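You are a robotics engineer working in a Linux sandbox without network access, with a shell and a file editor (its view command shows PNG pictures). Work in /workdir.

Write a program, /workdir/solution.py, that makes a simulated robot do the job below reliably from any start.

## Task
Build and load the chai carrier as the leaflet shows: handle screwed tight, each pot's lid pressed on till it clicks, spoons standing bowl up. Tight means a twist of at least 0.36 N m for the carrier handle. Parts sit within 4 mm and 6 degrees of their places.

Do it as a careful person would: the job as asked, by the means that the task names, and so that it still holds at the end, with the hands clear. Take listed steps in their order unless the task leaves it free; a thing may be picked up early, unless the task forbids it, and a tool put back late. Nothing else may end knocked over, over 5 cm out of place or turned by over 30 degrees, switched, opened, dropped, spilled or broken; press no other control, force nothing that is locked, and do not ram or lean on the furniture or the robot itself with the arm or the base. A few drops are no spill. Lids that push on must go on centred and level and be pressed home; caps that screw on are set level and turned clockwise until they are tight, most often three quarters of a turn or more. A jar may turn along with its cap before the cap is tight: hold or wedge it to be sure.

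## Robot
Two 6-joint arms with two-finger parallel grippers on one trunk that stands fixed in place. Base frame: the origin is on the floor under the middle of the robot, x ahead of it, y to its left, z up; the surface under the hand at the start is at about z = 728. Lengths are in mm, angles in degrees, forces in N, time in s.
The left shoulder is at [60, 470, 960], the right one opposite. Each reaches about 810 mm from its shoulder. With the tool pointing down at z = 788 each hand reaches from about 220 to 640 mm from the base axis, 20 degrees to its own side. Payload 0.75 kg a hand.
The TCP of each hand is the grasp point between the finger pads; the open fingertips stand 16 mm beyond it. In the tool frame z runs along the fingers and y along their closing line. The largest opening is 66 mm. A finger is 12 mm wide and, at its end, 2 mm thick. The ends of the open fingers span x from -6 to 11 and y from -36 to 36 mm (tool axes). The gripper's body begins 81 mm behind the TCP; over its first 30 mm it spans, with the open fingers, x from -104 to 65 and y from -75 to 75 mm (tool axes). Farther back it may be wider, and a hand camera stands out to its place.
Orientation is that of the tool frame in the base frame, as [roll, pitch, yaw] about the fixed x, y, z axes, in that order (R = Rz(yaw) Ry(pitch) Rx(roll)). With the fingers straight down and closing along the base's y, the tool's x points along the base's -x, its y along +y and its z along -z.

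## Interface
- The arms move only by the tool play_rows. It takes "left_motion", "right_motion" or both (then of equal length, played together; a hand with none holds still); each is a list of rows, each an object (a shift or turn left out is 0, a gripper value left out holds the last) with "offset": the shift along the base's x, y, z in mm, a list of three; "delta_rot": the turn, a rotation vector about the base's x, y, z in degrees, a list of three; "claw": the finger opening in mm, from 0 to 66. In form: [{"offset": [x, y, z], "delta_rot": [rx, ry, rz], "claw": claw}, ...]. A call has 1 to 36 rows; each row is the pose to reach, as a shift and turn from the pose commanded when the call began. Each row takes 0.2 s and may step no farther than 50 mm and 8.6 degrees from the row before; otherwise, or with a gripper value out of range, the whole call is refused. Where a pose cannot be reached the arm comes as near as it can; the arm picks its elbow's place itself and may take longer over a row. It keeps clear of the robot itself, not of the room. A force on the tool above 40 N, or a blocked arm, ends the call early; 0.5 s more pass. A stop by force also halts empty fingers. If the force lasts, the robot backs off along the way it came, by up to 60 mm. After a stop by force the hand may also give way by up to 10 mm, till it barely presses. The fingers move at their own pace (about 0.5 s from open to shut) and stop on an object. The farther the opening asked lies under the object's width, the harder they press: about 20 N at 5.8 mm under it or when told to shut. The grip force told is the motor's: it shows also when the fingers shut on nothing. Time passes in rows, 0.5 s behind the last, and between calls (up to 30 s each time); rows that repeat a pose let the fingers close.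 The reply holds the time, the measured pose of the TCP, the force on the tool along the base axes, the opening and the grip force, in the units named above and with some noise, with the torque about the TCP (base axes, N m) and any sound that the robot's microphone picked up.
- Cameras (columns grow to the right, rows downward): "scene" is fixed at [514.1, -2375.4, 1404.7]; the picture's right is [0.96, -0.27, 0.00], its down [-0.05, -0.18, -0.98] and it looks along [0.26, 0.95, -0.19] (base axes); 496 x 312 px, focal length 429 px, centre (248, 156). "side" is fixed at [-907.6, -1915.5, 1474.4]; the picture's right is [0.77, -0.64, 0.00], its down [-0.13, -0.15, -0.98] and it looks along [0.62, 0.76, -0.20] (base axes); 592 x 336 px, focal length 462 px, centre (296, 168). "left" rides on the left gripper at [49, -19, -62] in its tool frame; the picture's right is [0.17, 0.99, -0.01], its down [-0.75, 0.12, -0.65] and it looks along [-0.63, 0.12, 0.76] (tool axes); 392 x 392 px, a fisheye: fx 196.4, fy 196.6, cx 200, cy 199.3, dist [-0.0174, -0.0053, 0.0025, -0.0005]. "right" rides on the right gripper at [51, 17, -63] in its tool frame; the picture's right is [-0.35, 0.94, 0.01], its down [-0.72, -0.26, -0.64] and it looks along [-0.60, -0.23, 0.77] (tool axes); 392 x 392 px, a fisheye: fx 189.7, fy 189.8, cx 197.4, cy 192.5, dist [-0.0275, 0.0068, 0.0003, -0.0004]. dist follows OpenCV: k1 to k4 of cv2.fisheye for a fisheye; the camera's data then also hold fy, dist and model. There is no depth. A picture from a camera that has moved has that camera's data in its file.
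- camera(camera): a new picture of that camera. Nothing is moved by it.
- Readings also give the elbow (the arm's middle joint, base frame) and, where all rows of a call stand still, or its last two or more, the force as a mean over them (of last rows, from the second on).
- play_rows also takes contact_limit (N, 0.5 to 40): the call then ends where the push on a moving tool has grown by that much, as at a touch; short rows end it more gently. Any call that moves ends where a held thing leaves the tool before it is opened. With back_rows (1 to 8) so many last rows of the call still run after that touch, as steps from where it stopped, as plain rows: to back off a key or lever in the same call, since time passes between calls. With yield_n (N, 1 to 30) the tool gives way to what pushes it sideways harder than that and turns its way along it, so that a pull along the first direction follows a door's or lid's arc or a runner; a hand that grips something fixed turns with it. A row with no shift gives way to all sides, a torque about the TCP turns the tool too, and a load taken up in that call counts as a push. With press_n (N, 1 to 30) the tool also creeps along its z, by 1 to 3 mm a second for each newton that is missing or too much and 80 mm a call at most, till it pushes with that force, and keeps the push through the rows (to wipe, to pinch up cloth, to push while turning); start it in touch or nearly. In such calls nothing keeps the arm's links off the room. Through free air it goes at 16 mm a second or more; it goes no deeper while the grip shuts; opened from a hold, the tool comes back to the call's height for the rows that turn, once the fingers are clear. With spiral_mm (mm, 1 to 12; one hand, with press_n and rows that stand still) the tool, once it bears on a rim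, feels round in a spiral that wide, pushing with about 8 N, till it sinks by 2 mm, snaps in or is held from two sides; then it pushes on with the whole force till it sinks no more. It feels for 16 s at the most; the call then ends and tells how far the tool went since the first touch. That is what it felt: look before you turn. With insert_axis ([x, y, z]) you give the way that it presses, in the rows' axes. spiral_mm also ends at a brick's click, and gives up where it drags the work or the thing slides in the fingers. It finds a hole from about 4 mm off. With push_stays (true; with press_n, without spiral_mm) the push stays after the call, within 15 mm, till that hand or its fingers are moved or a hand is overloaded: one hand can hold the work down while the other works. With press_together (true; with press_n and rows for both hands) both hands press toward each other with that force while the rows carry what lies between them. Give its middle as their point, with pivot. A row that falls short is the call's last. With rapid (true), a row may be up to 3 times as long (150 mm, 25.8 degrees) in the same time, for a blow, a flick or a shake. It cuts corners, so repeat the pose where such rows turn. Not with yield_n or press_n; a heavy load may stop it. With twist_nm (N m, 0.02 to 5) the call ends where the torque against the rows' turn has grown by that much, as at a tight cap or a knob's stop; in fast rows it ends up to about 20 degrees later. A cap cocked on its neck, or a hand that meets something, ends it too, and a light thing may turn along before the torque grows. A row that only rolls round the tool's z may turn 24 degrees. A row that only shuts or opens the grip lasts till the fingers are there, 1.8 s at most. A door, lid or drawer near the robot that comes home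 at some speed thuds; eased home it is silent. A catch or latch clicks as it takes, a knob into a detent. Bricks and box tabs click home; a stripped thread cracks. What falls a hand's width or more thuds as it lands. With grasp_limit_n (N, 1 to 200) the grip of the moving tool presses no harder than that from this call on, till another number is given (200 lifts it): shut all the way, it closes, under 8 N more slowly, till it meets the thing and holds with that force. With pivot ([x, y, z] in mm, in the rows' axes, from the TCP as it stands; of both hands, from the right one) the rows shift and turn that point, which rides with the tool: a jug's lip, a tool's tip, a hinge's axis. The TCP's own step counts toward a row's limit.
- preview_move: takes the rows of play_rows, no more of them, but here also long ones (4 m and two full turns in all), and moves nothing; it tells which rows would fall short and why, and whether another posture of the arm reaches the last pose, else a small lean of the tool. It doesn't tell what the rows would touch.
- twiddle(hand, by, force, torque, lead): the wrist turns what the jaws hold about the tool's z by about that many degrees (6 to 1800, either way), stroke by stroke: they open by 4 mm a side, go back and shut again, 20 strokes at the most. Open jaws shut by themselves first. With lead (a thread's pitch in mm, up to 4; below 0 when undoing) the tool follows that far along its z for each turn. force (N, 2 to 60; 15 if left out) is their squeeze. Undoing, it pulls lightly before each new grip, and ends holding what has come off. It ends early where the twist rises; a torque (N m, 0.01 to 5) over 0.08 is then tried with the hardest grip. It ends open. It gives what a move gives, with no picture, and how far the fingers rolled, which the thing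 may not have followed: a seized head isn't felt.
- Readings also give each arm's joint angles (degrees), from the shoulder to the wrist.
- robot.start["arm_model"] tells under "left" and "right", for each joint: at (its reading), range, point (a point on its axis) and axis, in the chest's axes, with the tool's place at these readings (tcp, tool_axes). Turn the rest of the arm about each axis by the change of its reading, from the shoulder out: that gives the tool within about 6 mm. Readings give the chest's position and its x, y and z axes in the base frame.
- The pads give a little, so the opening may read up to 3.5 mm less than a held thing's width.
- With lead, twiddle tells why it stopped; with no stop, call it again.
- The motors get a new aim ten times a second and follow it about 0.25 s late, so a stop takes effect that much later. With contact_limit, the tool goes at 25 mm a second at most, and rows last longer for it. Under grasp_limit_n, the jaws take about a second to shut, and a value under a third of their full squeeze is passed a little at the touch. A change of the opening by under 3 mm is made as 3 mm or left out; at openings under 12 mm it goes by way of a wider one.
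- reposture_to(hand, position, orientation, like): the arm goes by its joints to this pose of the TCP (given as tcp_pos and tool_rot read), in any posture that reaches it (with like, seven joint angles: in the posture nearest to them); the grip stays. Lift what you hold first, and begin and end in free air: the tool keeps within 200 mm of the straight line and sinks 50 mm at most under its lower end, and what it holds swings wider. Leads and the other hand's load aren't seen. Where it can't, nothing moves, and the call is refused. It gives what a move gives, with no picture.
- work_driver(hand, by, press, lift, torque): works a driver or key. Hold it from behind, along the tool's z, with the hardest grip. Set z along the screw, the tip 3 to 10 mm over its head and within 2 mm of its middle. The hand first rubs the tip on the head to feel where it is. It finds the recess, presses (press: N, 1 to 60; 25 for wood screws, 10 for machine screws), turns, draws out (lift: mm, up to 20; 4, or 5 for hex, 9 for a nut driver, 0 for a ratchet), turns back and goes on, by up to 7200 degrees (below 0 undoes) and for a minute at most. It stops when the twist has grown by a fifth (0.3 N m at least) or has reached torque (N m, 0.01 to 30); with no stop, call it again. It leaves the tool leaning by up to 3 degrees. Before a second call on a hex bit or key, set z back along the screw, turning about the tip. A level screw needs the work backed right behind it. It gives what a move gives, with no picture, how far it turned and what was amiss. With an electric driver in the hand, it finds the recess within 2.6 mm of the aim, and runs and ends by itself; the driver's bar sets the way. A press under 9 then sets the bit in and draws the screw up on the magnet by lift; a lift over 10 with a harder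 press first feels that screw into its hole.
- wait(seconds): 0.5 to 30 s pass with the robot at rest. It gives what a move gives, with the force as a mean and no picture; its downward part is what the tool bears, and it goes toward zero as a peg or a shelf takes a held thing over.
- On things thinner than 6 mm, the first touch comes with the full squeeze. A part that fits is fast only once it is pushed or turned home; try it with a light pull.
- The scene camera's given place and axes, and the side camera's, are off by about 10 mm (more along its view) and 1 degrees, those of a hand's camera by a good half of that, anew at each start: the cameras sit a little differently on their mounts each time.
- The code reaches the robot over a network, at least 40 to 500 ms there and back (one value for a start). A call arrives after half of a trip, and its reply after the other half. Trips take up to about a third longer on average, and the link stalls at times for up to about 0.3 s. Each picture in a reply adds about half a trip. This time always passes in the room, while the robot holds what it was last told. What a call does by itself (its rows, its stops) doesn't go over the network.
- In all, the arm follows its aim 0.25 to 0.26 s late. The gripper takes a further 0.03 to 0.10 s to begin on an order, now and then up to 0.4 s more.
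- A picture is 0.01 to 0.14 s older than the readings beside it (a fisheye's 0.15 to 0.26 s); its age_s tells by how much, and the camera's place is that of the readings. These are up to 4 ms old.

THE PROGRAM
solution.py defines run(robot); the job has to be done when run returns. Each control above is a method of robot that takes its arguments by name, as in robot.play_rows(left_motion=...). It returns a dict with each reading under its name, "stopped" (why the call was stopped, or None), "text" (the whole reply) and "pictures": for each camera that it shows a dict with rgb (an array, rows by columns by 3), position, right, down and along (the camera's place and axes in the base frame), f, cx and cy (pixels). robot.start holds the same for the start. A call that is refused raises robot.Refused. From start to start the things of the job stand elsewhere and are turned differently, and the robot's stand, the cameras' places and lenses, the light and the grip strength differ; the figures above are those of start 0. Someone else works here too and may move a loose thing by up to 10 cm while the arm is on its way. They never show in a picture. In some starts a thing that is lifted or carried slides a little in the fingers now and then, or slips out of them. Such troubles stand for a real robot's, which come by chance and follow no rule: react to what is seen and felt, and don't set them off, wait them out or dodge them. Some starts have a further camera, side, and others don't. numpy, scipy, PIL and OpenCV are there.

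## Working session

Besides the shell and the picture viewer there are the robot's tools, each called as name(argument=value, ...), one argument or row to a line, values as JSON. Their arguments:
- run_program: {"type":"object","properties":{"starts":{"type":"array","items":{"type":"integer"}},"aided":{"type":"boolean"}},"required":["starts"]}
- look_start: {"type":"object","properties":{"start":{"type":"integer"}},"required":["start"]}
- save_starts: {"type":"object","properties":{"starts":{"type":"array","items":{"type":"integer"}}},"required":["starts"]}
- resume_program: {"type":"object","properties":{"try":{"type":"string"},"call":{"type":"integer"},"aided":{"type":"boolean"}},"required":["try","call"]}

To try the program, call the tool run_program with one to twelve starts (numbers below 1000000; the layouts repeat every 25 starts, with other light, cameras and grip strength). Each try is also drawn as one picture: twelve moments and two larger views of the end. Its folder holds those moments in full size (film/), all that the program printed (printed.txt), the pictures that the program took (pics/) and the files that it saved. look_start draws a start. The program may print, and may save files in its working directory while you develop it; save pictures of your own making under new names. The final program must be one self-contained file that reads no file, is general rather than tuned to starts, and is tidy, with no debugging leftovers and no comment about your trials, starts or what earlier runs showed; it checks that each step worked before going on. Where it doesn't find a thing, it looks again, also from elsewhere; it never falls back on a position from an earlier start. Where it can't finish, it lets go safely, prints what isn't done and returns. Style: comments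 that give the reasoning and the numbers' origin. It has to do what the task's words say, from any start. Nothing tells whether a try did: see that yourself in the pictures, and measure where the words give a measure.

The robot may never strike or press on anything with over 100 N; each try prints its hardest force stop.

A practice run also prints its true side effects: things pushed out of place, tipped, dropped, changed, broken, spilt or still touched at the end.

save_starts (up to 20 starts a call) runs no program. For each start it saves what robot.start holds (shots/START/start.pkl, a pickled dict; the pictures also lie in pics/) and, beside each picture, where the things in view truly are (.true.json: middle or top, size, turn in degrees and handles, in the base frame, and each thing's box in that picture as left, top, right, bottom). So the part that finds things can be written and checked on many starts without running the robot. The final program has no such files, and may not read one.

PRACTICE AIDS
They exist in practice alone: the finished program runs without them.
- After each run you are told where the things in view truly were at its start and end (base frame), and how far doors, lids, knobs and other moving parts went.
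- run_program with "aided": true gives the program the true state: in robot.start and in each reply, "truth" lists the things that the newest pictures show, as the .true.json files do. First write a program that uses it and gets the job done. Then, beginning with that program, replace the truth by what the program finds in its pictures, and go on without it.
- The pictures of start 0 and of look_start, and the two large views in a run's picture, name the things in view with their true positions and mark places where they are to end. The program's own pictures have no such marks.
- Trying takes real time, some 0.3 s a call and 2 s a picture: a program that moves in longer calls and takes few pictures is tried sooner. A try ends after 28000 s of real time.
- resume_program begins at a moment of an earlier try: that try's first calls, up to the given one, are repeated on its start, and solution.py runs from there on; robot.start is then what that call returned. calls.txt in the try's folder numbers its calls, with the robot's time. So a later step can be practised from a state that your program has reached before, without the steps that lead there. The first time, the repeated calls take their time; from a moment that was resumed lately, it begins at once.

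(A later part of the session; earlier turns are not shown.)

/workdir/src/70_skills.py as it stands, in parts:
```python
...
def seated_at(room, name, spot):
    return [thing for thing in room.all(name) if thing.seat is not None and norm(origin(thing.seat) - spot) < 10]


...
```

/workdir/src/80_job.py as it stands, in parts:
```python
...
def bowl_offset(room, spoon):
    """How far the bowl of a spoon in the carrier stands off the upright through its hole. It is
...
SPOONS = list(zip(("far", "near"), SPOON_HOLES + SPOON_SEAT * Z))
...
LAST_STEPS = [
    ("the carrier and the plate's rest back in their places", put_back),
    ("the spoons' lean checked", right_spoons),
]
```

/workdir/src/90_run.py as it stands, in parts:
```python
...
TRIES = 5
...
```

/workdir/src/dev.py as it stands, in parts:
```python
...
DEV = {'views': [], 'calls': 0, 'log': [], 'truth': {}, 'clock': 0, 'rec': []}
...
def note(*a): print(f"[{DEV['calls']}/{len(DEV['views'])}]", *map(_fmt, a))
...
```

```bash
cd /workdir && ls && wc -l src/* && cat build.sh && sed -n '/^def bowl_offset/,$p' src/80_job.py
```

```text
build.sh
exp
final_085.py
final_088.py
p.sh
pics
q.sh
runs
shots
solution.py
src
src_bak_052
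src_bak_060
src_bak_080
src_bak_083
src_bak_085
start0
t.sh
tools
view
   142 src/10_geometry.py
   223 src/20_arm.py
   240 src/30_view.py
   187 src/35_shapes.py
   156 src/40_calib.py
   228 src/45_find.py
   237 src/50_room.py
   183 src/55_survey.py
   200 src/60_plan.py
   477 src/70_skills.py
   523 src/80_job.py
    78 src/90_run.py
    89 src/dev.py
  2963 total
#!/bin/bash
# build.sh exp/file.py -> dev build ; build.sh -> final build
cd /workdir
if [ -n "$1" ]; then cat src/[0-9]*.py src/dev.py "$@" > solution.py; else cat src/[0-9]*.py | grep -v '#DEV' > solution.py; fi
python3 -c "exec(open('solution.py').read())"
def bowl_offset(room, spoon):
    """How far the bowl of a spoon in the carrier stands off the upright through its hole. It is
    seen from three sides, and each camera's place is taken from the plate in its picture."""
    base, views = room.one("base"), look_round(room, spoon.middle)
    cameras = {view: inv(base.pose) @ view.pose
               for view in views if locate_carrier(room, [view], apply(spoon.seat, 35 * Z))}
    for view, pose in cameras.items():
        view.pose = base.pose @ pose
    foot = apply(base.pose, origin(spoon.seat))
    found = max((refit(Thing("spoon", shift(foot) @ twist(np.r_[0, 0, 0, tilt]) @ turn(2, yaw)), list(cameras),
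                       room.resting(spoon), (1, 1, 0.5, 2, 2, 20), foot, (4, 3, 2, 2))
                 for tilt in (0 * Z, *(4 * heading(np.arange(0, 360, 60)))) for yaw in range(0, 180, 45)),
                key=lambda found: found.merit)
    note('BOWL', len(views), len(cameras), found.merit, ((apply(found.pose, BOWL_MIDDLE) - foot) @ base.pose[:3, :3])[:2], rel('spoon', origin(spoon.seat)))  #DEV
    record('bowl', [(v.index, v.pose) for v in cameras], found.pose, base.pose, origin(spoon.seat))  #DEV
    if found.merit < 0.85:  # the glasses veil it, and it is known to stand there
        raise Trouble("the spoon's bowl is not seen")
    spoon.seat = inv(base.pose) @ shift(foot) @ turn(2, bearing(axis_of(found.pose, 0)))
    return (apply(found.pose, BOWL_MIDDLE) - foot) * [1, 1, 0]


def lead_bowl(room, spoon, off):
    """Lead a spoon's bowl a little past the upright, to where its tip is, in a pinch so light
    that it swivels and does not drag the carrier. Tells whether a hand could get at it."""
    base, stroke = room.one("base"), -off - 2.5 * unit(off)
    spoon.pose, room.reserve = shift(off) @ base.pose @ spoon.seat, 1
    plan = Plan(room, spoon, shift([stroke]) @ spoon.pose, later=room.obstacles([spoon]), grips=BOWL_GRIPS)
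    if plan.cost == np.inf:
        return False
    note('PLAN', plan.arm.side, plan.cost, 180 - lean(spoon.pose @ plan.grip), plan.opening, origin(plan.grip)[2])  #DEV
    get_ready(room, plan)
    arm, hand = plan.arm, inv(base.pose) @ spoon.pose @ plan.grip
    room.travel(arm, arm.solve(base.pose @ hand @ shift(-BACK * Z))[0])
    views = [arm.look()]
    if not locate_carrier(room, views, apply(spoon.seat, 35 * Z)):  # from low down, the glasses hide the plate
        found = [refit(glass, views, room.resting()) for glass in room.all("glass")]
        if sum(now.merit > 1.2 and norm(now.middle - glass.middle) < 7
               for now, glass in zip(found, room.all("glass"))) < 2:
            raise Trouble("the carrier is not where it was")
    reach_for(arm, spoon, base.pose @ hand)
    arm.grip(0, grasp_limit_n=3)
    note('pinched', arm.width, rel('spoon', origin(spoon.seat)))  #DEV
    arm.settle(shift(stroke) @ base.pose @ hand, within=1, tries=3)
    note('moved', origin(arm.pose) - origin(base.pose @ hand) - stroke, rel('spoon', origin(spoon.seat)))  #DEV
    release(arm, plan.opening - arm.width)
    return True


def right_spoons(room):
    """A spoon leans by up to 6 degrees where its tip has gone to the other side of the socket.
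    With its bowl over 5.5 mm aside, its middle may be beyond the task's 4 mm."""
    for spoon in [spoon for _, spot in SPOONS for spoon in seated_at(room, "spoon", spot)]:
        off, tries = bowl_offset(room, spoon), 0
        while norm(off) > 5.5 and tries < 6 and lead_bowl(room, spoon, off):
            off, tries = bowl_offset(room, spoon), tries + 1
        if norm(off) > 5.5:
            print(f"A spoon leans in its hole, with its bowl {norm(off):.0f} mm aside.")


# The task asks for 0.36 N m. The wrist's own friction reads as 0.1 more, and a margin is added.
TIGHT = 0.62
PITCH = 1.25  # an M8 thread


def turn_bar(arm, push):
    """One stroke clockwise, a call at a time since a thread comes tight within a few degrees.
    Gives the twist at its end."""
    arm.follow([arm.q], effort=pushing(arm, -push * Z))
    twist_felt = 0.0
    while twist_felt < TIGHT and arm.q[5] < 156:
        arm.play([arm.command @ turn(2, min(16 if twist_felt < 0.2 else 2.5, 160 - arm.q[5]))])
        twist_felt = arm.reply[arm.side + "_torque"][2]
        if twist_felt > .17: note('twist', arm.q[5], *feel(arm), tsay('handle'), tsay('base'))  #DEV
    arm.follow([arm.q - 0.5 * np.eye(6)[5]])
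    return twist_felt


def on_bar(arm, handle):
    """The upright grip on the handle's bar that leaves the wrist most room to turn it."""
    grips = [frame(apply(handle.pose, (BAR_HEIGHT + 3) * Z), -Z, way * axis_of(handle.pose, 0)) for way in (1, -1)]
    q, ok = arm.solve(np.array(grips))
    return grips[np.where(ok & (q[:, 5] > -160), q[:, 5], np.inf).argmin()]


def stand_handle(room, handle, height, along):
    """Note how high the handle stands on the stud, and which way its bar points."""
    base = room.one("base")
    handle.seat = shift(height * Z) @ turn(2, bearing(along) - bearing(axis_of(base.pose, 0)))
    handle.pose = base.pose @ handle.seat


def find_bar(room, arm, handle):
    """Look how the handle stands on the stud; it may have turned any way."""
    views, height = [arm.look()], origin(handle.seat)[2]
    found = max((refit(Thing("handle", handle.pose @ turn(2, yaw)), views, slack=(5, 5, 3, 1, 1, 12))
                 for yaw in range(0, 180, 9)), key=lambda found: found.merit)
    note('bar', found.merit, apply(inv(room.one("base").pose), origin(found.pose)), bearing(axis_of(found.pose, 0)), tsay('handle'))  #DEV
    record('seen', views[0].index, 'handle', found.pose)  #DEV
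    if found.merit < 1:
        if height > PLATE_SEAT:  # it has not been turned yet, so it may have toppled
            handle.seat, room.in_work = None, handle
        raise Trouble("the handle is not seen on the stud")
    stand_handle(room, handle, height, axis_of(found.pose, 0))
    handle.pose = found.pose


def screw_on_handle(room):
    """One hand holds the carrier by its plate while the other turns the bar from above. A hand
    that works alone presses the carrier onto the table instead: 8 N hold it against some 1 N m."""
    insert(room, "handle", THREAD_START * Z)
    handle, plate = room.one("handle"), room.one("plate")
    arm = room.nearest_arm(handle.middle)
    holders = [other for other in room.arms if other is not arm]
    if holders:
        room.fixtures.append(rod(apply(handle.pose, 270 * Z), apply(handle.pose, 370 * Z), 130, 30))  # the turning hand
        plan = Plan(room, plate, plate.pose[None], holders, grips=WEB_GRIPS)
        room.fixtures.pop()
        grasp(room, plan)
    arm.grip(44)
    room.travel(arm, arm.solve(shift(BACK * Z) @ on_bar(arm, handle))[0])
    find_bar(room, arm, handle)
    goal = on_bar(arm, handle)
    room.travel(arm, arm.solve(shift(BACK * Z) @ goal)[0])
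    for _ in range(14):  # half a turn each; the thread is about four turns long
        arm.move(goal, step=10)
        arm.settle(goal, within=1.2, tries=2)
        if not 13 < arm.grip(0) < 23:
            raise Trouble("the fingers missed the handle's bar")
        begin = arm.q[5]
        tight = turn_bar(arm, 3 if holders else 8) >= TIGHT
        note('stroke', arm.q[5], origin(arm.pose) - origin(goal), *feel(arm), tsay('handle'), tsay('base'))  #DEV
        goal = goal @ turn(2, arm.q[5] - begin) @ shift((arm.q[5] - begin) / 360 * PITCH * Z)
        stand_handle(room, handle, PLATE_SEAT, axis_of(goal, 0))
        arm.grip(44)
        arm.move(shift(32 * Z) @ goal, step=12)
        if tight:
            break
        back = arm.q - 180 * np.eye(6)[5]
        if all(arm.follow(np.linspace(arm.q, back, 24)) for _ in range(2)):
            raise Trouble("the hand is stopped as it turns back for the next stroke")
        goal = goal @ turn(2, 180)
    if holders:
        release(holders[0], 20)
        move_carrier(room, plate.pose @ inv(plate.seat))
    else:
        find_carrier(room)
    if not tight:
        raise Trouble("the handle turns but does not come tight")


# The leaflet's steps. Far holes are filled before near ones, which would be in the hand's way.
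POTS = (("white", 40), ("green", -40))
SPOONS = list(zip(("far", "near"), SPOON_HOLES + SPOON_SEAT * Z))
STEPS = [
    ("the sleeve on the stud", insert, "sleeve", TRAY_FLOOR * Z),
    ("the ring plate on the base", fit_plate),
    ("the carrier within reach", bring_near),
    ("the handle screwed on tight", screw_on_handle),
    *[(f"glass {i + 1} in its hole", insert, "glass", spot)
      for i, spot in enumerate(box((50, -50, -128), (40, -40), [TRAY_FLOOR]))],
    ("the plate's rest out of the way", clear_way, np.inf),
    *[(f"the {colour} pot in its hole", insert, colour + " pot", [128, y, TRAY_FLOOR]) for colour, y in POTS],
    *[(f"the {colour} lid pressed on", insert, colour + " lid", [128, y, 66]) for colour, y in POTS],
    *[(f"the {which} spoon in its hole", insert, "spoon", spot) for which, spot in SPOONS],
]
# These are done even where the work had to be broken off.
LAST_STEPS = [
    ("the carrier and the plate's rest back in their places", put_back),
    ("the spoons' lean checked", right_spoons),
]
```

```bash
cd /workdir && grep -n "def \|^class " src/80_job.py && cat src/90_run.py
```

```text
7:def sink_plate(room, arm, target):
38:def lift_plate(room, plan, sagging):
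56:def fit_plate(room):
98:def straight_way(start, goal, step):
102:def tow_way(room, goal):
112:    def excess(arm, points, reach):
134:def slide_carrier(room, arm, way, hand):
146:def rest_spots(room, stations, spots=None):
161:def move_rest(room, stations, spots=None, limit=None):
170:def lay_rest_aside(room, arm, fallback):
175:def rake_plan(room, glass, pull):
186:def rake_in(room, glass):
219:def rests_in_way(room, way):
223:def tow_plan(room, arm, way):
229:def tow(room, arm, way):
249:def bring_near(room):
282:def pushing_hands(plate, best):
294:def push_toward(room, home):
316:def clear_way(room, limit=None):
325:def put_back(room):
352:def bowl_offset(room, spoon):
373:def lead_bowl(room, spoon, off):
400:def right_spoons(room):
416:def turn_bar(arm, push):
429:def on_bar(arm, handle):
436:def stand_handle(room, handle, height, along):
443:def find_bar(room, arm, handle):
458:def screw_on_handle(room):
# --------------------------------------------------------------------------------------
# Running the steps, and recovering from trouble.
# --------------------------------------------------------------------------------------
def set_aside(room, arm):
    """Put what is held back where it came from, or else on any free spot."""
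    thing = arm.held
    turns = ANY_TURN if thing.kind in ROUND else HALF_TURN
    spots = arm.taken_from[None]
    if thing.kind not in ("plate", "spoon"):  # these two go nowhere but on their rest or block
        spots = spots[clearance(spots, thing.shape.pieces, room.obstacles()) > 0]
        spots = np.vstack([spots, free_spots(room, thing, room.obstacles())])
    put_down(room, arm, best_place(room, arm, (spots[:, None] @ turns).reshape(-1, 4, 4)))


def set_down_anyhow(room, arm):
    """The last resort: go over the spot that the thing came from, if there is a way, and lower
    it till it rests on whatever is below, or as far as the arm can."""
    arm.guess_command()
    arm.fix_command()
    hands = np.array([arm.taken_from @ inv(arm.in_hand), arm.taken_at])  # as it stood, or as it was taken
    q, ok = arm.solve(shift(np.outer((0, 30, 70, 120, 200), Z)) @ hands[:, None])
    for goal in [goal for goal in q[:, 1:][ok[:, 1:] & ok[:, :1]] if room.route(arm, goal) is not None][:1]:
        with contextlib.suppress(Trouble):
            room.travel(arm, goal)
    if arm.held:
        lowest = apply(arm.pose @ arm.in_hand, arm.held.shape.corners)[:, 2].min()
        with contextlib.suppress(Trouble):
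            lower(arm, shift((room.table - lowest) * Z) @ arm.pose)
    release(arm)


def clear_hands(room):
    """Let go of everything without dropping it, and take the hands away."""
    for arm in sorted(room.arms, key=lambda arm: bool(arm.held and arm.held.seat is None)):
        for unload in (set_aside, set_aside, set_down_anyhow, set_down_anyhow):
            try:
                if arm.held and arm.held.seat is None:
                    unload(room, arm)
                elif not room.is_parked(arm):
                    release(arm)
                room.park(arm)
                break
            except Exception as trouble:
                note('CLEARING', repr(trouble), '>'.join(f.name for f in traceback.extract_tb(trouble.__traceback__)[1:]))  #DEV
                print(f"While clearing the {arm.side} hand: {trouble}.")
                room.failed.append(arm.pose)


TRIES = 5


def attempt(room, what, step, *args):
    """Do a step; after trouble, let go, see how things stand now, and try again."""
    for tries in range(TRIES):
        try:
            if tries and room.ground is not None:
                look_again(room, everywhere=tries > 1)
            step(room, *args)
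            checkpoint(room)  #DEV
            room.failed, room.reserve = [], RESERVE
            return True
        except Exception as trouble:  # also a refused call, or a fit that breaks down on some picture
            print(f"Trouble with {what}: {trouble}.")
            note('TROUBLE', type(trouble).__name__, 'at', '>'.join(f.name for f in traceback.extract_tb(trouble.__traceback__)[1:]))  #DEV
            room.failed += [arm.pose for arm in room.arms if not room.is_parked(arm)]
            clear_hands(room)
    return False


def run(robot):
    room = Room(robot)
    steps = [("the parts found", prepare)] + STEPS
    room, steps = resume(robot, room, steps)  #DEV
    while steps and (attempt(room, *steps[0]) or steps[0][1] is clear_way):  # that one can wait
        steps.pop(0)
    steps += [step for step in LAST_STEPS if "rest" in room.homes and not attempt(room, *step)]
    clear_hands(room)
    print("Not done: " + "; ".join(step[0] for step in steps) + "." if steps else "The carrier is built and loaded.")
```

```bash
cd /workdir && ls runs | tail -14 && cat src/dev.py && cat exp/full.py && cat p.sh t.sh q.sh
```

```text
087_start1015
088_start1015
089_start130023
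089_start140049
089_start150075
089_start160101
089_start170127
089_start180153
089_start190179
089_start200205
089_start210231
089_start220257
089_start230283
089_start240315
# ---------------- development only ----------------
import pickle, time, traceback, sys, io
np.set_printoptions(precision=1, suppress=True, linewidth=220)
DEV = {'views': [], 'calls': 0, 'log': [], 'truth': {}, 'clock': 0, 'rec': []}
def _fmt(a): return round(float(a), 2) if isinstance(a, (float, np.floating)) else a
def note(*a): print(f"[{DEV['calls']}/{len(DEV['views'])}]", *map(_fmt, a))
def record(tag, *a): DEV['rec'].append((tag, DEV['calls'], len(DEV['views']), a))
class Spy:
    def __init__(s, robot): s._r = robot; s.start = robot.start; s.Refused = robot.Refused
    def __getattr__(s, name):
        f = getattr(s._r, name)
        def call(**kw):
            r = f(**kw); DEV['calls'] += 1
            DEV.update({k: v for k, v in r.items() if k.endswith(('_tcp_pos', '_grip_force'))})
            if 'truth' in r:
                for t in r['truth']:
                    old = [o for o in DEV['truth'] if o['name'] == t['name'] and all(norm(np.subtract(o['centre'], n['centre'])) > 9 for n in r['truth'] if n['name'] == t['name'])]
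                    d = [round(norm(np.subtract(DEV[a + '_tcp_pos'], t['centre']))) for a in ('left', 'right')]
                    held = any(DEV[a + '_grip_force'] > 5 and k < (130 + 120 * ('slide_carrier' in [f.name for f in traceback.extract_stack()])) for a, k in zip(('left', 'right'), d))
                    if old and not held and not ('spoon' in t['name'] and t['tilt'] < 8 and min(d) < 50) and 'slide_carrier' not in [f.name for f in traceback.extract_stack()] and not DEV.get('quiet') and all(norm(np.subtract(o['centre'], t['centre'])) > 9 for o in DEV['truth'] if o['name'] == t['name']):
                        note('!!MOVED', t['name'], old[0]['centre'], t['centre'], t['tilt'], 'hands', d)
                DEV['truth'] = r['truth']
            DEV['clock'] = r.get('clock', DEV['clock'])
            DEV['log'].append((DEV['calls'], name, kw, {k: v for k, v in r.items() if k not in ('pictures',)}))
            extra = {k: v for k, v in r.items() if not k.startswith(('left_', 'right_', 'chest', 'head', 'left joints', 'right joints')) and k not in ('text', 'truth', 'pictures', 'clock', 'taken', 'stops so far') and v}
            if extra: note('   robot says', extra)
            return r
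        return call
_look = Arm.look
def _devlook(self):
    v = _look(self); v.index = len(DEV['views']); v.truth = DEV['truth']; v.call = DEV['calls']; c = copy.copy(v); c.rgb = cv2.imencode('.png', v.rgb)[1]; c.clear = cv2.imencode('.png', v.clear)[1]; DEV['views'].append(c); return v
Arm.look = _devlook
_follow = Arm.follow
def _devfollow(self, path, **o):
    q0 = self.q.copy(); r = _follow(self, path, **o)
    record('follow', self.side, q0, np.array(path), self.q.copy(), self.aim(), self.sense.copy(), self.command_known, r, getattr(self.held, 'name', None)); return r
Arm.follow = _devfollow
def feel(a): return np.r_[a.reply[a.side + '_wrist_force']], 100 * np.r_[a.reply[a.side + '_torque']], a.width, a.reply[a.side + '_grip_force']
View.__getstate__ = lambda s: {k: v for k, v in s.__dict__.items() if k != 'tone'}
class _P(pickle.Pickler):
    def persistent_id(s, o):
        if isinstance(o, Spy): return 'ROBOT'
        if isinstance(o, type) and globals().get(o.__name__) is o and o.__module__ == Arm.__module__: return o.__name__
def dump(name, obj):
    with open(name, 'wb') as f: _P(f).dump(obj)
def load(name, robot=None):
    class U(pickle.Unpickler):
        def persistent_load(s, pid): return robot if pid == 'ROBOT' else globals()[pid]
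    return U(open(name, 'rb')).load()
RESUME = None
DEV['step'] = 0
def checkpoint(room):
    dump(f'ck_{DEV["step"]}.pkl', (DEV['calls'], room)); note('CHECKPOINT', DEV['step'], 'clock', DEV['clock'], 'MB', __import__('resource').getrusage(0).ru_maxrss // 1000); DEV['step'] += 1
    if DEV['step'] > DEV.get('last', 99): raise SystemExit
def resume(robot, room, steps):
    if not RESUME: return room, steps
    DEV['calls'], room = load(f'/workdir/runs/{RESUME[0]}/ck_{RESUME[1]}.pkl', robot); DEV['step'] = RESUME[1] + 1
    if isinstance(room, tuple): room = room[0]; room.homes = {'rest': room.rest_home, 'base': room.base_home}; room.wanted = dict(STOCK, rest=1); room.in_work = None
    for t in room.things: t.shape = SHAPES[t.kind]
    if len(room.arms) > 1: room.arms[1].partner, room.arms[0].partner = room.arms
    room.facing = getattr(room, 'facing', 0.)
    LAST_STEPS[:] = LAST_STEPS[max(0, DEV['step'] - len(steps)):]
    return room, steps[DEV['step']:]
def rel(name, spot=None):
    "true pose relative to the base"
    b = true('base')
    if not b: return None
    b = b[0]; B = shift([*b['centre'][:2], b['foot_top_z'][0]]) @ turn(2, wrap(b['yaw'] + 90, 180) - 90)
    r = [(apply(inv(B), t['centre'])[:2], t['foot_top_z'][0] - b['foot_top_z'][0], t['tilt']) for t in true(name) if t['name'].endswith(name)]
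    return [x for x in r if spot is None or norm(x[0] - np.array(spot)[:2]) < 30]
def stock_errors(room):
    out = []
    for t in room.things:
        T = [x for x in DEV['truth'] if x['name'].endswith(t.kind) and (t.name == t.kind or t.name.split()[0] in x['name'])]
        e = min([norm((t.middle - x['centre'])[:2]) for x in T], default=0)
        if e > 10: out.append((t.name, t.middle, round(e)))
    return out
def true(name): return [t for t in DEV['truth'] if name in t['name']]
def tsay(name): return [(t['centre'], t['yaw'], t['tilt']) for t in true(name)]
_run = run
def run(robot):
    t0 = time.time(); DEV['truth'] = robot.start.get('truth', {})
    if RESUME: Room.__init__ = lambda *a: None
    try: _run(Spy(robot))
    except SystemExit: pass
    except Exception: print(traceback.format_exc())
    finally:
        dump('views.pkl', DEV['views']); dump('log.pkl', DEV['log']); dump('rec.pkl', DEV['rec'])
        import resource; print('real', round(time.time() - t0), 'MB', resource.getrusage(0).ru_maxrss // 1000, 'cpu', round(time.process_time())); print(' ' * 3000)
#!/bin/bash
d=/workdir/runs/$1; [ -d $d ] || d=$(ls -d /workdir/runs/$1* | head -1)
cat $d/printed.txt | cut -c1-${2:-220} | grep -v -e '^ *$' -e '[~^]\{3\}' | tr -s ' ' | sed 's,array,,g'
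#!/bin/bash
for d in $(ls -dv /workdir/runs/$1*); do echo "== $(basename $d)"; /workdir/p.sh $(basename $d) 130 | grep -e rouble -e TROUBLE -e MOVED -e "Not done" -e built -e "^real" -e Error -e While -e '^ File' -e 'tight route' -e 'robot says' | grep -v "'snap'" | head -${2:-14}; done
#!/bin/bash
/workdir/p.sh $1 ${2:-150} | grep -v -e '] at ' -e '] width' -e '] over' -e '] carrier' -e '] twist' -e '] stroke'
```

```bash
cd /workdir && for d in runs/089_*; do echo "== $d"; grep -a -E "BOWL|pinched|moved|CHECKPOINT (17|18|19)|leans" $d/printed.txt | cut -c1-170; done
```

```text
== runs/089_start130023
[832/143] CHECKPOINT 17 clock 1423.5 MB 396
[891/151] CHECKPOINT 18 clock 1526.4 MB 396
[897/154] BOWL 3 3 1.31 [4.2 6.7] None
[904/155] pinched 5.5 None
[905/155] moved [ 0.2  0.5 -0.2] None
[914/158] BOWL 3 3 1.34 [-0.1 -0.6] None
[920/161] BOWL 3 3 1.74 [-2.7  4.8] None
[920/161] CHECKPOINT 19 clock 1575.4 MB 396
== runs/089_start140049
[773/128] CHECKPOINT 17 clock 1285.8 MB 732
[837/136] CHECKPOINT 18 clock 1419.9 MB 732
[844/139] BOWL 3 3 1.46 [ 5.  -4.5] None
[851/140] pinched 5.3 None
[854/140] moved [-0.9  0.3 -1.7] None
[863/143] BOWL 3 3 1.36 [0.  0.1] None
[869/146] BOWL 3 3 1.47 [ 5.6 -4.8] None
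[875/147] pinched 5.1 None
[877/147] moved [ 0.6 -0.5  0.9] None
[885/150] BOWL 3 3 1.6 [5.7 1.3] None
[891/151] pinched 5.3 None
[894/151] moved [ 1.3 -0.   0.8] None
[902/154] BOWL 3 3 1.58 [-2.  -1.3] None
[902/154] CHECKPOINT 19 clock 1528.7 MB 732
== runs/089_start150075
[824/138] CHECKPOINT 17 clock 1598.8 MB 395
[895/146] CHECKPOINT 18 clock 1769.4 MB 395
[903/149] BOWL 3 3 1.2 [-3. -7.] None
[912/150] pinched 5.1 None
[913/150] moved [0.1 0.3 1.9] None
[922/153] BOWL 3 3 1.28 [ 0.3 -2.5] None
[930/156] BOWL 3 3 1.51 [2.1 3.9] None
[930/156] CHECKPOINT 19 clock 1840.7 MB 395
== runs/089_start160101
[843/135] CHECKPOINT 17 clock 1385.8 MB 395
[898/143] CHECKPOINT 18 clock 1472.5 MB 395
[904/146] BOWL 3 3 1.6 [-1.1  3.4] None
[910/149] BOWL 3 3 1.52 [-2.8  3.5] None
[910/149] CHECKPOINT 19 clock 1493.1 MB 395
== runs/089_start170127
[785/129] CHECKPOINT 17 clock 1298.8 MB 395
[846/137] CHECKPOINT 18 clock 1415.0 MB 395
[853/140] BOWL 3 3 1.16 [-5.9 -6.2] None
[862/141] pinched 4.6 None
[864/141] moved [ 0.7 -0.5 -0. ] None
[872/144] BOWL 3 3 1.66 [2.3 0.5] None
[878/147] BOWL 3 3 1.72 [-2.   2.6] None
[878/147] CHECKPOINT 19 clock 1471.7 MB 395
== runs/089_start180153
[806/149] CHECKPOINT 17 clock 1317.4 MB 395
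[869/157] CHECKPOINT 18 clock 1448.4 MB 395
[877/160] BOWL 3 3 1.07 [ 1. -2.] None
[883/163] BOWL 3 3 1.36 [ 2.9 -5.7] None
[890/164] pinched 5.6 None
[893/164] moved [0.6 0.2 0.7] None
[901/167] BOWL 3 3 1.66 [1.3 2.9] None
[901/167] CHECKPOINT 19 clock 1505.7 MB 395
== runs/089_start190179
[827/139] CHECKPOINT 17 clock 1684.0 MB 395
[890/147] CHECKPOINT 18 clock 1831.6 MB 395
[898/150] BOWL 3 3 1.3 [2.2 1.8] None
[906/153] BOWL 3 3 1.47 [5.3 4.5] None
[915/154] pinched 5.2 None
[918/154] moved [0.6 0.9 0.5] None
[927/157] BOWL 3 3 1.5 [ 3.8 -6. ] None
[934/158] pinched 5.2 None
[937/158] moved [ 0.7  0.5 -0.3] None
[946/161] BOWL 3 3 1.42 [-1.6  3.3] None
[946/161] CHECKPOINT 19 clock 1959.8 MB 395
== runs/089_start200205
[787/127] CHECKPOINT 17 clock 1439.0 MB 656
[857/135] CHECKPOINT 18 clock 1602.6 MB 656
[865/138] BOWL 3 3 0.77 [-1.2 -6.3] None
[883/145] BOWL 3 3 0.88 [-2.8 -6.5] None
A spoon leans in its hole, with its bowl 7 mm aside.
[889/148] BOWL 3 3 1.39 [-2.1  3.9] None
[889/148] CHECKPOINT 19 clock 1668.4 MB 656
== runs/089_start210231
[810/134] CHECKPOINT 17 clock 1506.0 MB 678
[863/141] CHECKPOINT 18 clock 1627.6 MB 678
[873/144] BOWL 3 3 1.39 [2.8 2.8] None
[879/147] BOWL 3 3 1.49 [-5.4  3.4] None
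[885/148] pinched 5.4 None
[886/148] moved [-0.2 -0.6 -1. ] None
[894/151] BOWL 3 3 1.54 [1.8 4.5] None
[894/151] CHECKPOINT 19 clock 1692.7 MB 678
== runs/089_start220257
[900/154] CHECKPOINT 17 clock 1659.6 MB 706
[940/160] CHECKPOINT 18 clock 1742.2 MB 706
[946/163] BOWL 3 3 1.3 [ 2.5 -5.1] None
[952/164] pinched 5.1 None
[955/164] moved [-1.2  0.6  0.1] None
[964/167] BOWL 3 3 1.18 [-2.4  4. ] None
[970/170] BOWL 3 3 1.33 [-1.9 -4.6] None
[970/170] CHECKPOINT 19 clock 1797.3 MB 706
== runs/089_start230283
[780/131] CHECKPOINT 17 clock 1321.0 MB 619
[838/139] CHECKPOINT 18 clock 1440.4 MB 619
[845/142] BOWL 3 3 1.02 [-0.1 -5.3] None
[851/145] BOWL 3 3 1.47 [-2.1  3.2] None
[851/145] CHECKPOINT 19 clock 1465.0 MB 619
== runs/089_start240315
[832/132] CHECKPOINT 17 clock 1518.0 MB 395
[892/140] CHECKPOINT 18 clock 1639.8 MB 395
[899/143] BOWL 3 3 1.15 [-4.1 -5. ] None
[905/144] pinched 5.5 None
[906/144] moved [-0.4  0.5  1.1] None
[915/147] BOWL 3 3 1.05 [4.7 1. ] None
[921/150] BOWL 3 3 1.46 [ 5.  -6.6] None
[928/151] pinched 5.1 None
[929/151] moved [-0.4 -0.1 -0.7] None
[937/154] BOWL 3 3 1.38 [-3.4  3.1] None
[937/154] CHECKPOINT 19 clock 1726.9 MB 395
```

```bash
cd /workdir && sed -n '/^def locate_carrier/,/^def [a-z_]*(/p' src/*.py | head -60; grep -n -i "spoon\|BOWL" src/35_shapes.py src/60_plan.py src/70_skills.py src/55_survey.py src/45_find.py | cut -c1-200; sed -n '325,352p' src/80_job.py; sed -n '/^def look_round/,/^def [a-z_]*(/p' src/*.py
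```

```text
def locate_carrier(room, views, spot=0 * Z):
    """Measure the carrier anew, by the ring plate once that is on. Whatever calibration has
    left over is taken up so that the given spot of the carrier comes out right."""
    base, part = room.one("base"), room.top_of_carrier()
    seat = np.eye(4) if part is base else part.seat
    best, screens = None, [thing for thing in room.things if thing is not part]
    for y, x, yaw in zip(*combos((0, -9, 9), (0, -9, 9), (0, -5, 5))):
        guess = level(base.pose, room.table) @ shift([x, y, 0]) @ turn(2, yaw)
        fit = Fit(part.shape.outline, guess @ seat, views, (8, 8, 2, 0.4, 0.4, 3), (8, 6, 4, 3, 2, 2),
                  screens, guess @ shift(spot))
        if best is None or fit.share > best.share + 0.05:
            best = fit
        if best.share > 0.62:
            break
    pose = best.pose @ inv(seat) @ shift(spot)
    note('carrier', best.share, best.count, untwist(inv(level(base.pose, room.table) @ shift(spot)) @ pose))  #DEV
    unmoved = norm(origin(pose) - apply(base.pose, spot)) < 2.5  # a glimpse is enough to tell that
    seen = best.share > 0.52 and best.count > (14 if unmoved and best.share > 0.7 else 35 if best.share > 0.8 else 50)
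    if seen:
        move_carrier(room, level(pose, origin(pose)[2]) @ shift(-spot))
    return seen


def find_carrier(room, arm=None):
src/35_shapes.py:95:SPOON_HOLES = box([0], (58, -58), [0])
src/35_shapes.py:99:                          + [ring(c, 3.4, 8) for c in SPOON_HOLES] + [rectangle(162.2, 74.2, 0)])
src/35_shapes.py:104:BOWL_MIDDLE = 102 * Z  # of a spoon, from its tip
src/35_shapes.py:125:                  + [(at + TRAY_FLOOR * Z, at + 19 * Z, 8.5, 8.5) for at in SPOON_HOLES],
src/35_shapes.py:135:    "spoon": Shape(lathe((0, 86, 2.55)), ovals=[(BOWL_MIDDLE, np.array([12, 3.5, 18]))],
src/35_shapes.py:137:    # Not parts of the carrier: the plate's rest, and the block that the spoons stand in.
src/35_shapes.py:141:    # Only in the way: the tiffin's bowls, and the leaflets, which lean back over their feet.
src/35_shapes.py:142:    "bowl": Shape(lathe((0, 52, 50)), spacing=6),
src/35_shapes.py:164:        return self.kind == "spoon" and lean(self.pose) < 20
src/35_shapes.py:168:        return self.kind in ("glass", "pot", "sleeve", "spoon") and lean(self.pose) > 45
src/60_plan.py:25:    # A spoon is held by its stem: its rounded bowl would swivel between the pads. Steep
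src/60_plan.py:26:    # fingers have to pass the bowl's flat faces; slanting ones reach under it from any side.
src/60_plan.py:27:    "spoon": Grips((77 * Z, [0], np.arange(0, 71, 2.5), 10, 6, 22, 0),
src/60_plan.py:51:# A spoon lies so low that only the fingers' lower corners get past its stem, by 2.3 mm.
src/60_plan.py:52:TOPPLED_GRIPS["spoon"] = Grips(*[(z * Z, [90], (90 - slant, 90 + slant), 13.7 + slant / 10, 6, 20, slant / 30)
src/60_plan.py:57:# It does not see a spoon's tip that lies behind the fingers, whose ends are 28 degrees in from it.
src/60_plan.py:58:_sight = unit(origin(inv(GRIPS["spoon"].poses)) - CAMERA_AT)
src/60_plan.py:59:GRIPS["spoon"].costs += 5 * (_sight[:, 0] < -np.sin(np.radians(22)))
src/60_plan.py:75:# In the carrier, only a spoon's bowl stands out over the glasses. Edge on, it is narrower.
src/60_plan.py:76:BOWL_GRIPS = Grips(*[(z * Z, azimuths, TILTS, short, 7, opening, cost) for z, short, cost in ((104, 9, 0), (109, 12, 2))
src/60_plan.py:83:STROKE = {"glass": 52, "pot": 52, "lid": 25, "sleeve": 66, "spoon": 48, "handle": 30, "plate": 36, "rest": 30}
src/60_plan.py:91:    stroke = STROKE[thing.kind] * (grips is not BOWL_GRIPS)
src/60_plan.py:134:    if thing.kind == "spoon" and not way:
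src/60_plan.py:137:                          if not any(norm(origin(spoon.pose) - origin(hole)) < 10 for spoon in room.all("spoon"))])
src/70_skills.py:5:# tried may be off by half the step to the next; a spoon's thin tip needs the finest steps.
src/70_skills.py:6:# Once a spoon has slid till its bowl's neck is between the pads, it also sways toward one of them.
src/70_skills.py:8:SPOON_SLIPS = np.vstack([box([0], np.arange(-21, 22, 1.5), [0]), box((4, 8, 12, 16), (0, 2, -2), [0]),
src/70_skills.py:11:SLIP_TOLLS = {"sleeve": 16, "lid": 10, "spoon": 10}
src/70_skills.py:22:    if thing.kind == "spoon":  # only its tip tells a slip; from steep fingers, a slide looks like a slight swing
src/70_skills.py:23:        slips, rarity = SPOON_SLIPS if view.sees(origin(guess)) else [], (1 if lean(view.tool) < 140 else 20, 0.15, 1.5)
src/70_skills.py:25:        for hole in [*apply(room.one("block").pose, BLOCK_HOLES + 30 * Z), *apply(room.one("plate").pose, SPOON_HOLES)]:
src/70_skills.py:32:        if thing.kind == "spoon":  # its stem has to show up to the tip, and not beyond
src/70_skills.py:58:    if thing.stands_in_hole:  # the block shows its place better than the thin spoon does
src/70_skills.py:62:            for standing in [spoon for spoon in room.loose("spoon") if spoon.stands_in_hole] + [block]:
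src/70_skills.py:135:    if arm.held.kind == "spoon":
src/70_skills.py:154:    """A spoon cannot feel round: its tip would stick, and it would swing in the fingers. It goes in
src/70_skills.py:172:            if push >= 12:  # the hand got down only since the spoon gave way in the fingers
src/70_skills.py:209:# A spoon is let go once its tip is 5 mm into the socket, since the hand has no room lower down.
src/70_skills.py:210:SPOON_SEAT, SPOON_SLIDE = 6.0, 8.0
src/70_skills.py:214:         "spoon": PLATE_SEAT - SPOON_SEAT - SPOON_SLIDE,
src/70_skills.py:230:    """Where the handle's bar points at a spoon's hole, it leaves the bowl only 6 mm. The spoon
src/70_skills.py:245:    above = (ENTRY[kind] + (30 if kind == "spoon" else 14)) * Z  # its tip has to show clear of the hole
src/70_skills.py:251:        if kind == "spoon":
src/70_skills.py:285:# A spoon's tip has under 1 mm of play and cannot feel round, so it gets a finer pattern.
src/70_skills.py:288:SPOON_AIMS = [0 * Z] * 3 + [*(1.2 * heading(ROUND_ABOUT)), *(2.3 * heading(ROUND_ABOUT + 30))]
src/70_skills.py:292:    """Set what is held on the table, or a spoon back into its block."""
src/70_skills.py:294:    depth = 30 * (thing.kind == "spoon" and lean(target) < 20)
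src/70_skills.py:295:    for aim in SPOON_AIMS if depth else AIMS[:1]:
src/70_skills.py:402:    slide = SPOON_SLIDE * Z * (name == "spoon")
src/70_skills.py:406:    for aim in SPOON_AIMS if name == "spoon" else AIMS:
src/70_skills.py:415:            beyond = 0.5 if thing.kind == "spoon" else 3
src/70_skills.py:449:def spoon_shows(room, spoon, views):
src/70_skills.py:450:    """How clearly a spoon is seen to stand in its hole: about 1.2 if it does, 0.4 if not."""
src/70_skills.py:451:    foot = origin(spoon.pose)
src/70_skills.py:452:    return spoon_at(foot, views, room.resting(spoon)).merit * np.max(stems(views, patch(foot, 3), room.table))
src/70_skills.py:467:    if thing.kind == "spoon":  # it topples unless it is in its hole, so it only has to show
src/70_skills.py:468:        note('spoon shows', spoon_shows(room, thing, views))  #DEV
src/70_skills.py:469:        astray = (spoon_shows(room, thing, views) < 0.55
src/70_skills.py:470:                  and spoon_shows(room, thing, look_round(room, thing.middle)) < 0.6)
src/55_survey.py:6:         "green pot": 1, "white pot": 1, "handle": 1, "sleeve": 1, "spoon": 2}
src/55_survey.py:30:    """What has no part in the job: two leaflets at the back, and to the right two bowls,
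src/55_survey.py:38:    bowls = around("bowl", (-50, 480), (-720, -340), 2)
src/55_survey.py:39:    room.things += bowls + around("leaflet", (310, 520), (-250, 250), 1, room.facing + CROSSWISE) \
src/55_survey.py:42:    room.fixtures += [spheres(bowl.middle + beyond, 45) for bowl in bowls]
src/55_survey.py:49:        if lack and name == "spoon" and room.all("block"):
src/55_survey.py:50:            room.things += standing_spoons(room.one("block"), views, room.table, room.resting(), lack)
src/55_survey.py:172:            review(room.all("block") + room.loose("spoon") if thing.kind == "spoon" else [thing],
src/45_find.py:16:    "spoon": [(shift(3 * Z) @ ON_SIDE, 3, 360)],
src/45_find.py:19:    "bowl": [(np.eye(4), 51, 0)],
src/45_find.py:109:        flat = thing.toppled if thing.kind == "spoon" else lean(thing.pose) < 1 and thing.kind != "handle"
src/45_find.py:128:def lying_spoon(spoon, views, screens):
src/45_find.py:129:    """A stem fits any thin line, and either way round; so the bowl has to fit by itself too."""
src/45_find.py:130:    def bowl(eye):
src/45_find.py:131:        outline = spoon.shape.outline(eye)
src/45_find.py:134:    tries = [refit(Thing("spoon", spoon.pose @ shift(along * Z) @ turn(1, angle) @ shift(-60 * Z)), views, screens)
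src/45_find.py:137:        fit = Fit(bowl, found.pose, best_views(found, views), np.ones(6), (2, 2), screens,
src/45_find.py:138:                  found.pose @ shift(BOWL_MIDDLE))
src/45_find.py:157:    closely = lying_spoon if kind == "spoon" else refit_widely
src/45_find.py:195:    """How clearly such a rod stands over each cell, above the spoons' block or the plate."""
src/45_find.py:205:def spoon_at(foot, views, screens):
src/45_find.py:206:    """The spoon that stands on a spot, turned any way and leaning a little."""
src/45_find.py:207:    tries = [refit(Thing("spoon", shift(foot) @ turn(2, yaw)), views, screens,
src/45_find.py:209:    return max(tries, key=lambda spoon: spoon.merit)
src/45_find.py:212:def standing_spoons(block, views, table, others, count):
src/45_find.py:213:    """Up to `count` spoons: in the block's holes, or else upright somewhere near it."""
src/45_find.py:221:            spoon = spoon_at(foot, views, others)
src/45_find.py:222:            rank = spoon.merit * score[norm((grid - foot)[..., :2]) < 5].max() + 0.1 * (i < 2)
src/45_find.py:223:            note('spoon', apply(inv(block.pose), foot), spoon.merit, rank)  #DEV
src/45_find.py:224:            if spoon.merit > (1 if i < 2 else 1.15):  # away from the holes, any upright edge might pass for one
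src/45_find.py:225:                found.append((rank, spoon))
src/45_find.py:226:    return [spoon for _, spoon in sorted(found, key=lambda pair: -pair[0])][:count]
def put_back(room):
    """Push the carrier home, since a grip on the handle might work it loose; then bring the
    rest home. The task allows 50 mm, of which half is left for errors."""
    base, rest, homes = room.one("base"), room.one("rest"), room.homes
    way, lane = straight_way(base.pose, homes["base"], 40), rod(origin(base.pose), origin(homes["base"]), 180, 20)
    for part in [thing for thing in room.things if thing.kind in ROUND and thing.seat is None]:
        if clearance(way, [CARRIER_BODY], part.spheres()).min() < 0:  # left there when the work was broken off
            plan = aside_plan(room, part, np.vstack([room.obstacles([part]), lane]))
            pick(room, plan)
            put_down(room, plan.arm, plan.target)
    for _ in range(10):
        _, y, _, _, _, yaw = untwist(inv(base.pose) @ homes["base"])
        if y < (23 if abs(yaw) < 15 else -5):  # one that is askew may go a little beyond
            break
        clear_way(room)
        push_toward(room, homes["base"])
    if apart(base.pose, homes["base"]) > 40:
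        raise Trouble("the carrier has not got back to its place")
    if apart(rest.pose, homes["rest"]) > 30 or abs(wrap(untwist(inv(rest.pose) @ homes["rest"])[5], 180)) > 20:
        spots = homes["rest"] @ shift(box((0, -15, 15), (0, -15, 15), [0]))
        gaps = clearance(spots, rest.shape.pieces, room.obstacles([rest]))
        spots = spots[:1] if gaps[0] > 20 else spots[gaps >= min(gaps.max(), 6)]
        if room.reserve < 0:  # no hand could bring it back as it lay; its two ends are alike
            spots = np.vstack([spots, spots @ HALF_TURN[1]])
        move_rest(room, [base.pose], spots)


def bowl_offset(room, spoon):
def look_round(room, spot, swings=(-35, 0, 35), arm=None):
    spot = np.r_[spot[:2], room.table + 20]
    return [view for swing in swings for view in room.look_at(arm or room.nearest_arm(spot), spot, swing, 20)]


def find_mouth(room, pot):
```

```bash
cd /workdir && cat > exp/r.py <<'E'
RESUME=('089_start150075',19);TRIES=1
def measure(room):
    for spoon in [spoon for _, spot in SPOONS for spoon in seated_at(room, "spoon", spot)]:
        bowl_offset(room, spoon)
        note('TRUE', [t for t in DEV['truth'] if any(k in t['name'] for k in ('spoon', 'base', 'plate'))])
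LAST_STEPS.append(('measure', measure))
E
./build.sh exp/r.py
```

```text
(no output)
```

resume_program(
  try="089_start150075",
  call=930,
  aided=true,
)

```text
start 150075: the program ran to its end; ended at 1887 s after 19 calls; force stops 0; side effects: none; picture: runs/090_start150075/film.png
truly, at the start (base frame, mm): carrier base middle [554.0, 19.0, 752.0], turned -101.0 degrees; spacer sleeve middle [410.0, -347.0, 740.0], turned -123.0 degrees; ring plate middle [339.0, 1.0, 741.0], turned 92.0 degrees; cutting glass middle [497.0, -400.0, 766.0], turned -138.0 degrees; cutting glass middle [292.0, 387.0, 766.0], turned -138.0 degrees; cutting glass middle [403.0, 269.0, 766.0], turned 19.0 degrees; cutting glass middle [507.0, 334.0, 766.0], turned -68.0 degrees; cutting glass middle [764.0, 327.0, 766.0], turned -46.0 degrees; cutting glass middle [758.0, -216.0, 766.0], turned 13.0 degrees; white sugar pot middle [330.0, 253.0, 758.0], turned 76.0 degrees; green fennel pot middle [559.0, 260.0, 758.0], turned -41.0 degrees; stirring spoon middle [315.0, -263.0, 790.0], turned 116.0 degrees; stirring spoon middle [301.0, -306.0, 790.0], turned 159.0 degrees; carrier handle middle [530.0, -258.0, 735.0], turned 180.0 degrees; white pot lid middle [653.0, -245.0, 737.0], turned -159.0 degrees; green pot lid middle [425.0, -264.0, 737.0], turned -17.0 degrees
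truly, at the end (base frame, mm): carrier base middle [543.0, 3.0, 752.0], turned -102.0 degrees; spacer sleeve middle [543.0, 3.0, 745.0], turned 5.0 degrees; ring plate middle [543.0, 4.0, 764.0], turned -101.0 degrees; cutting glass middle [570.0, -55.0, 771.0], turned 51.0 degrees; cutting glass middle [512.0, 61.0, 771.0], turned 31.0 degrees; cutting glass middle [493.0, -38.0, 771.0], turned -12.0 degrees; cutting glass middle [593.0, 43.0, 771.0], turned 111.0 degrees; cutting glass middle [606.0, 122.0, 771.0], turned -158.0 degrees; cutting glass middle [528.0, 137.0, 771.0], turned 73.0 degrees; white sugar pot middle [556.0, -130.0, 763.0], turned -175.0 degrees; green fennel pot middle [477.0, -113.0, 763.0], turned -141.0 degrees; stirring spoon middle [604.0, -5.0, 788.0], turned -108.0 degrees; stirring spoon middle [488.0, 12.0, 789.0], turned 161.0 degrees; carrier handle middle [543.0, 3.0, 836.0], turned -171.0 degrees; white pot lid middle [556.0, -130.0, 803.0], turned -81.0 degrees; green pot lid middle [477.0, -113.0, 803.0], turned 2.0 degrees
```

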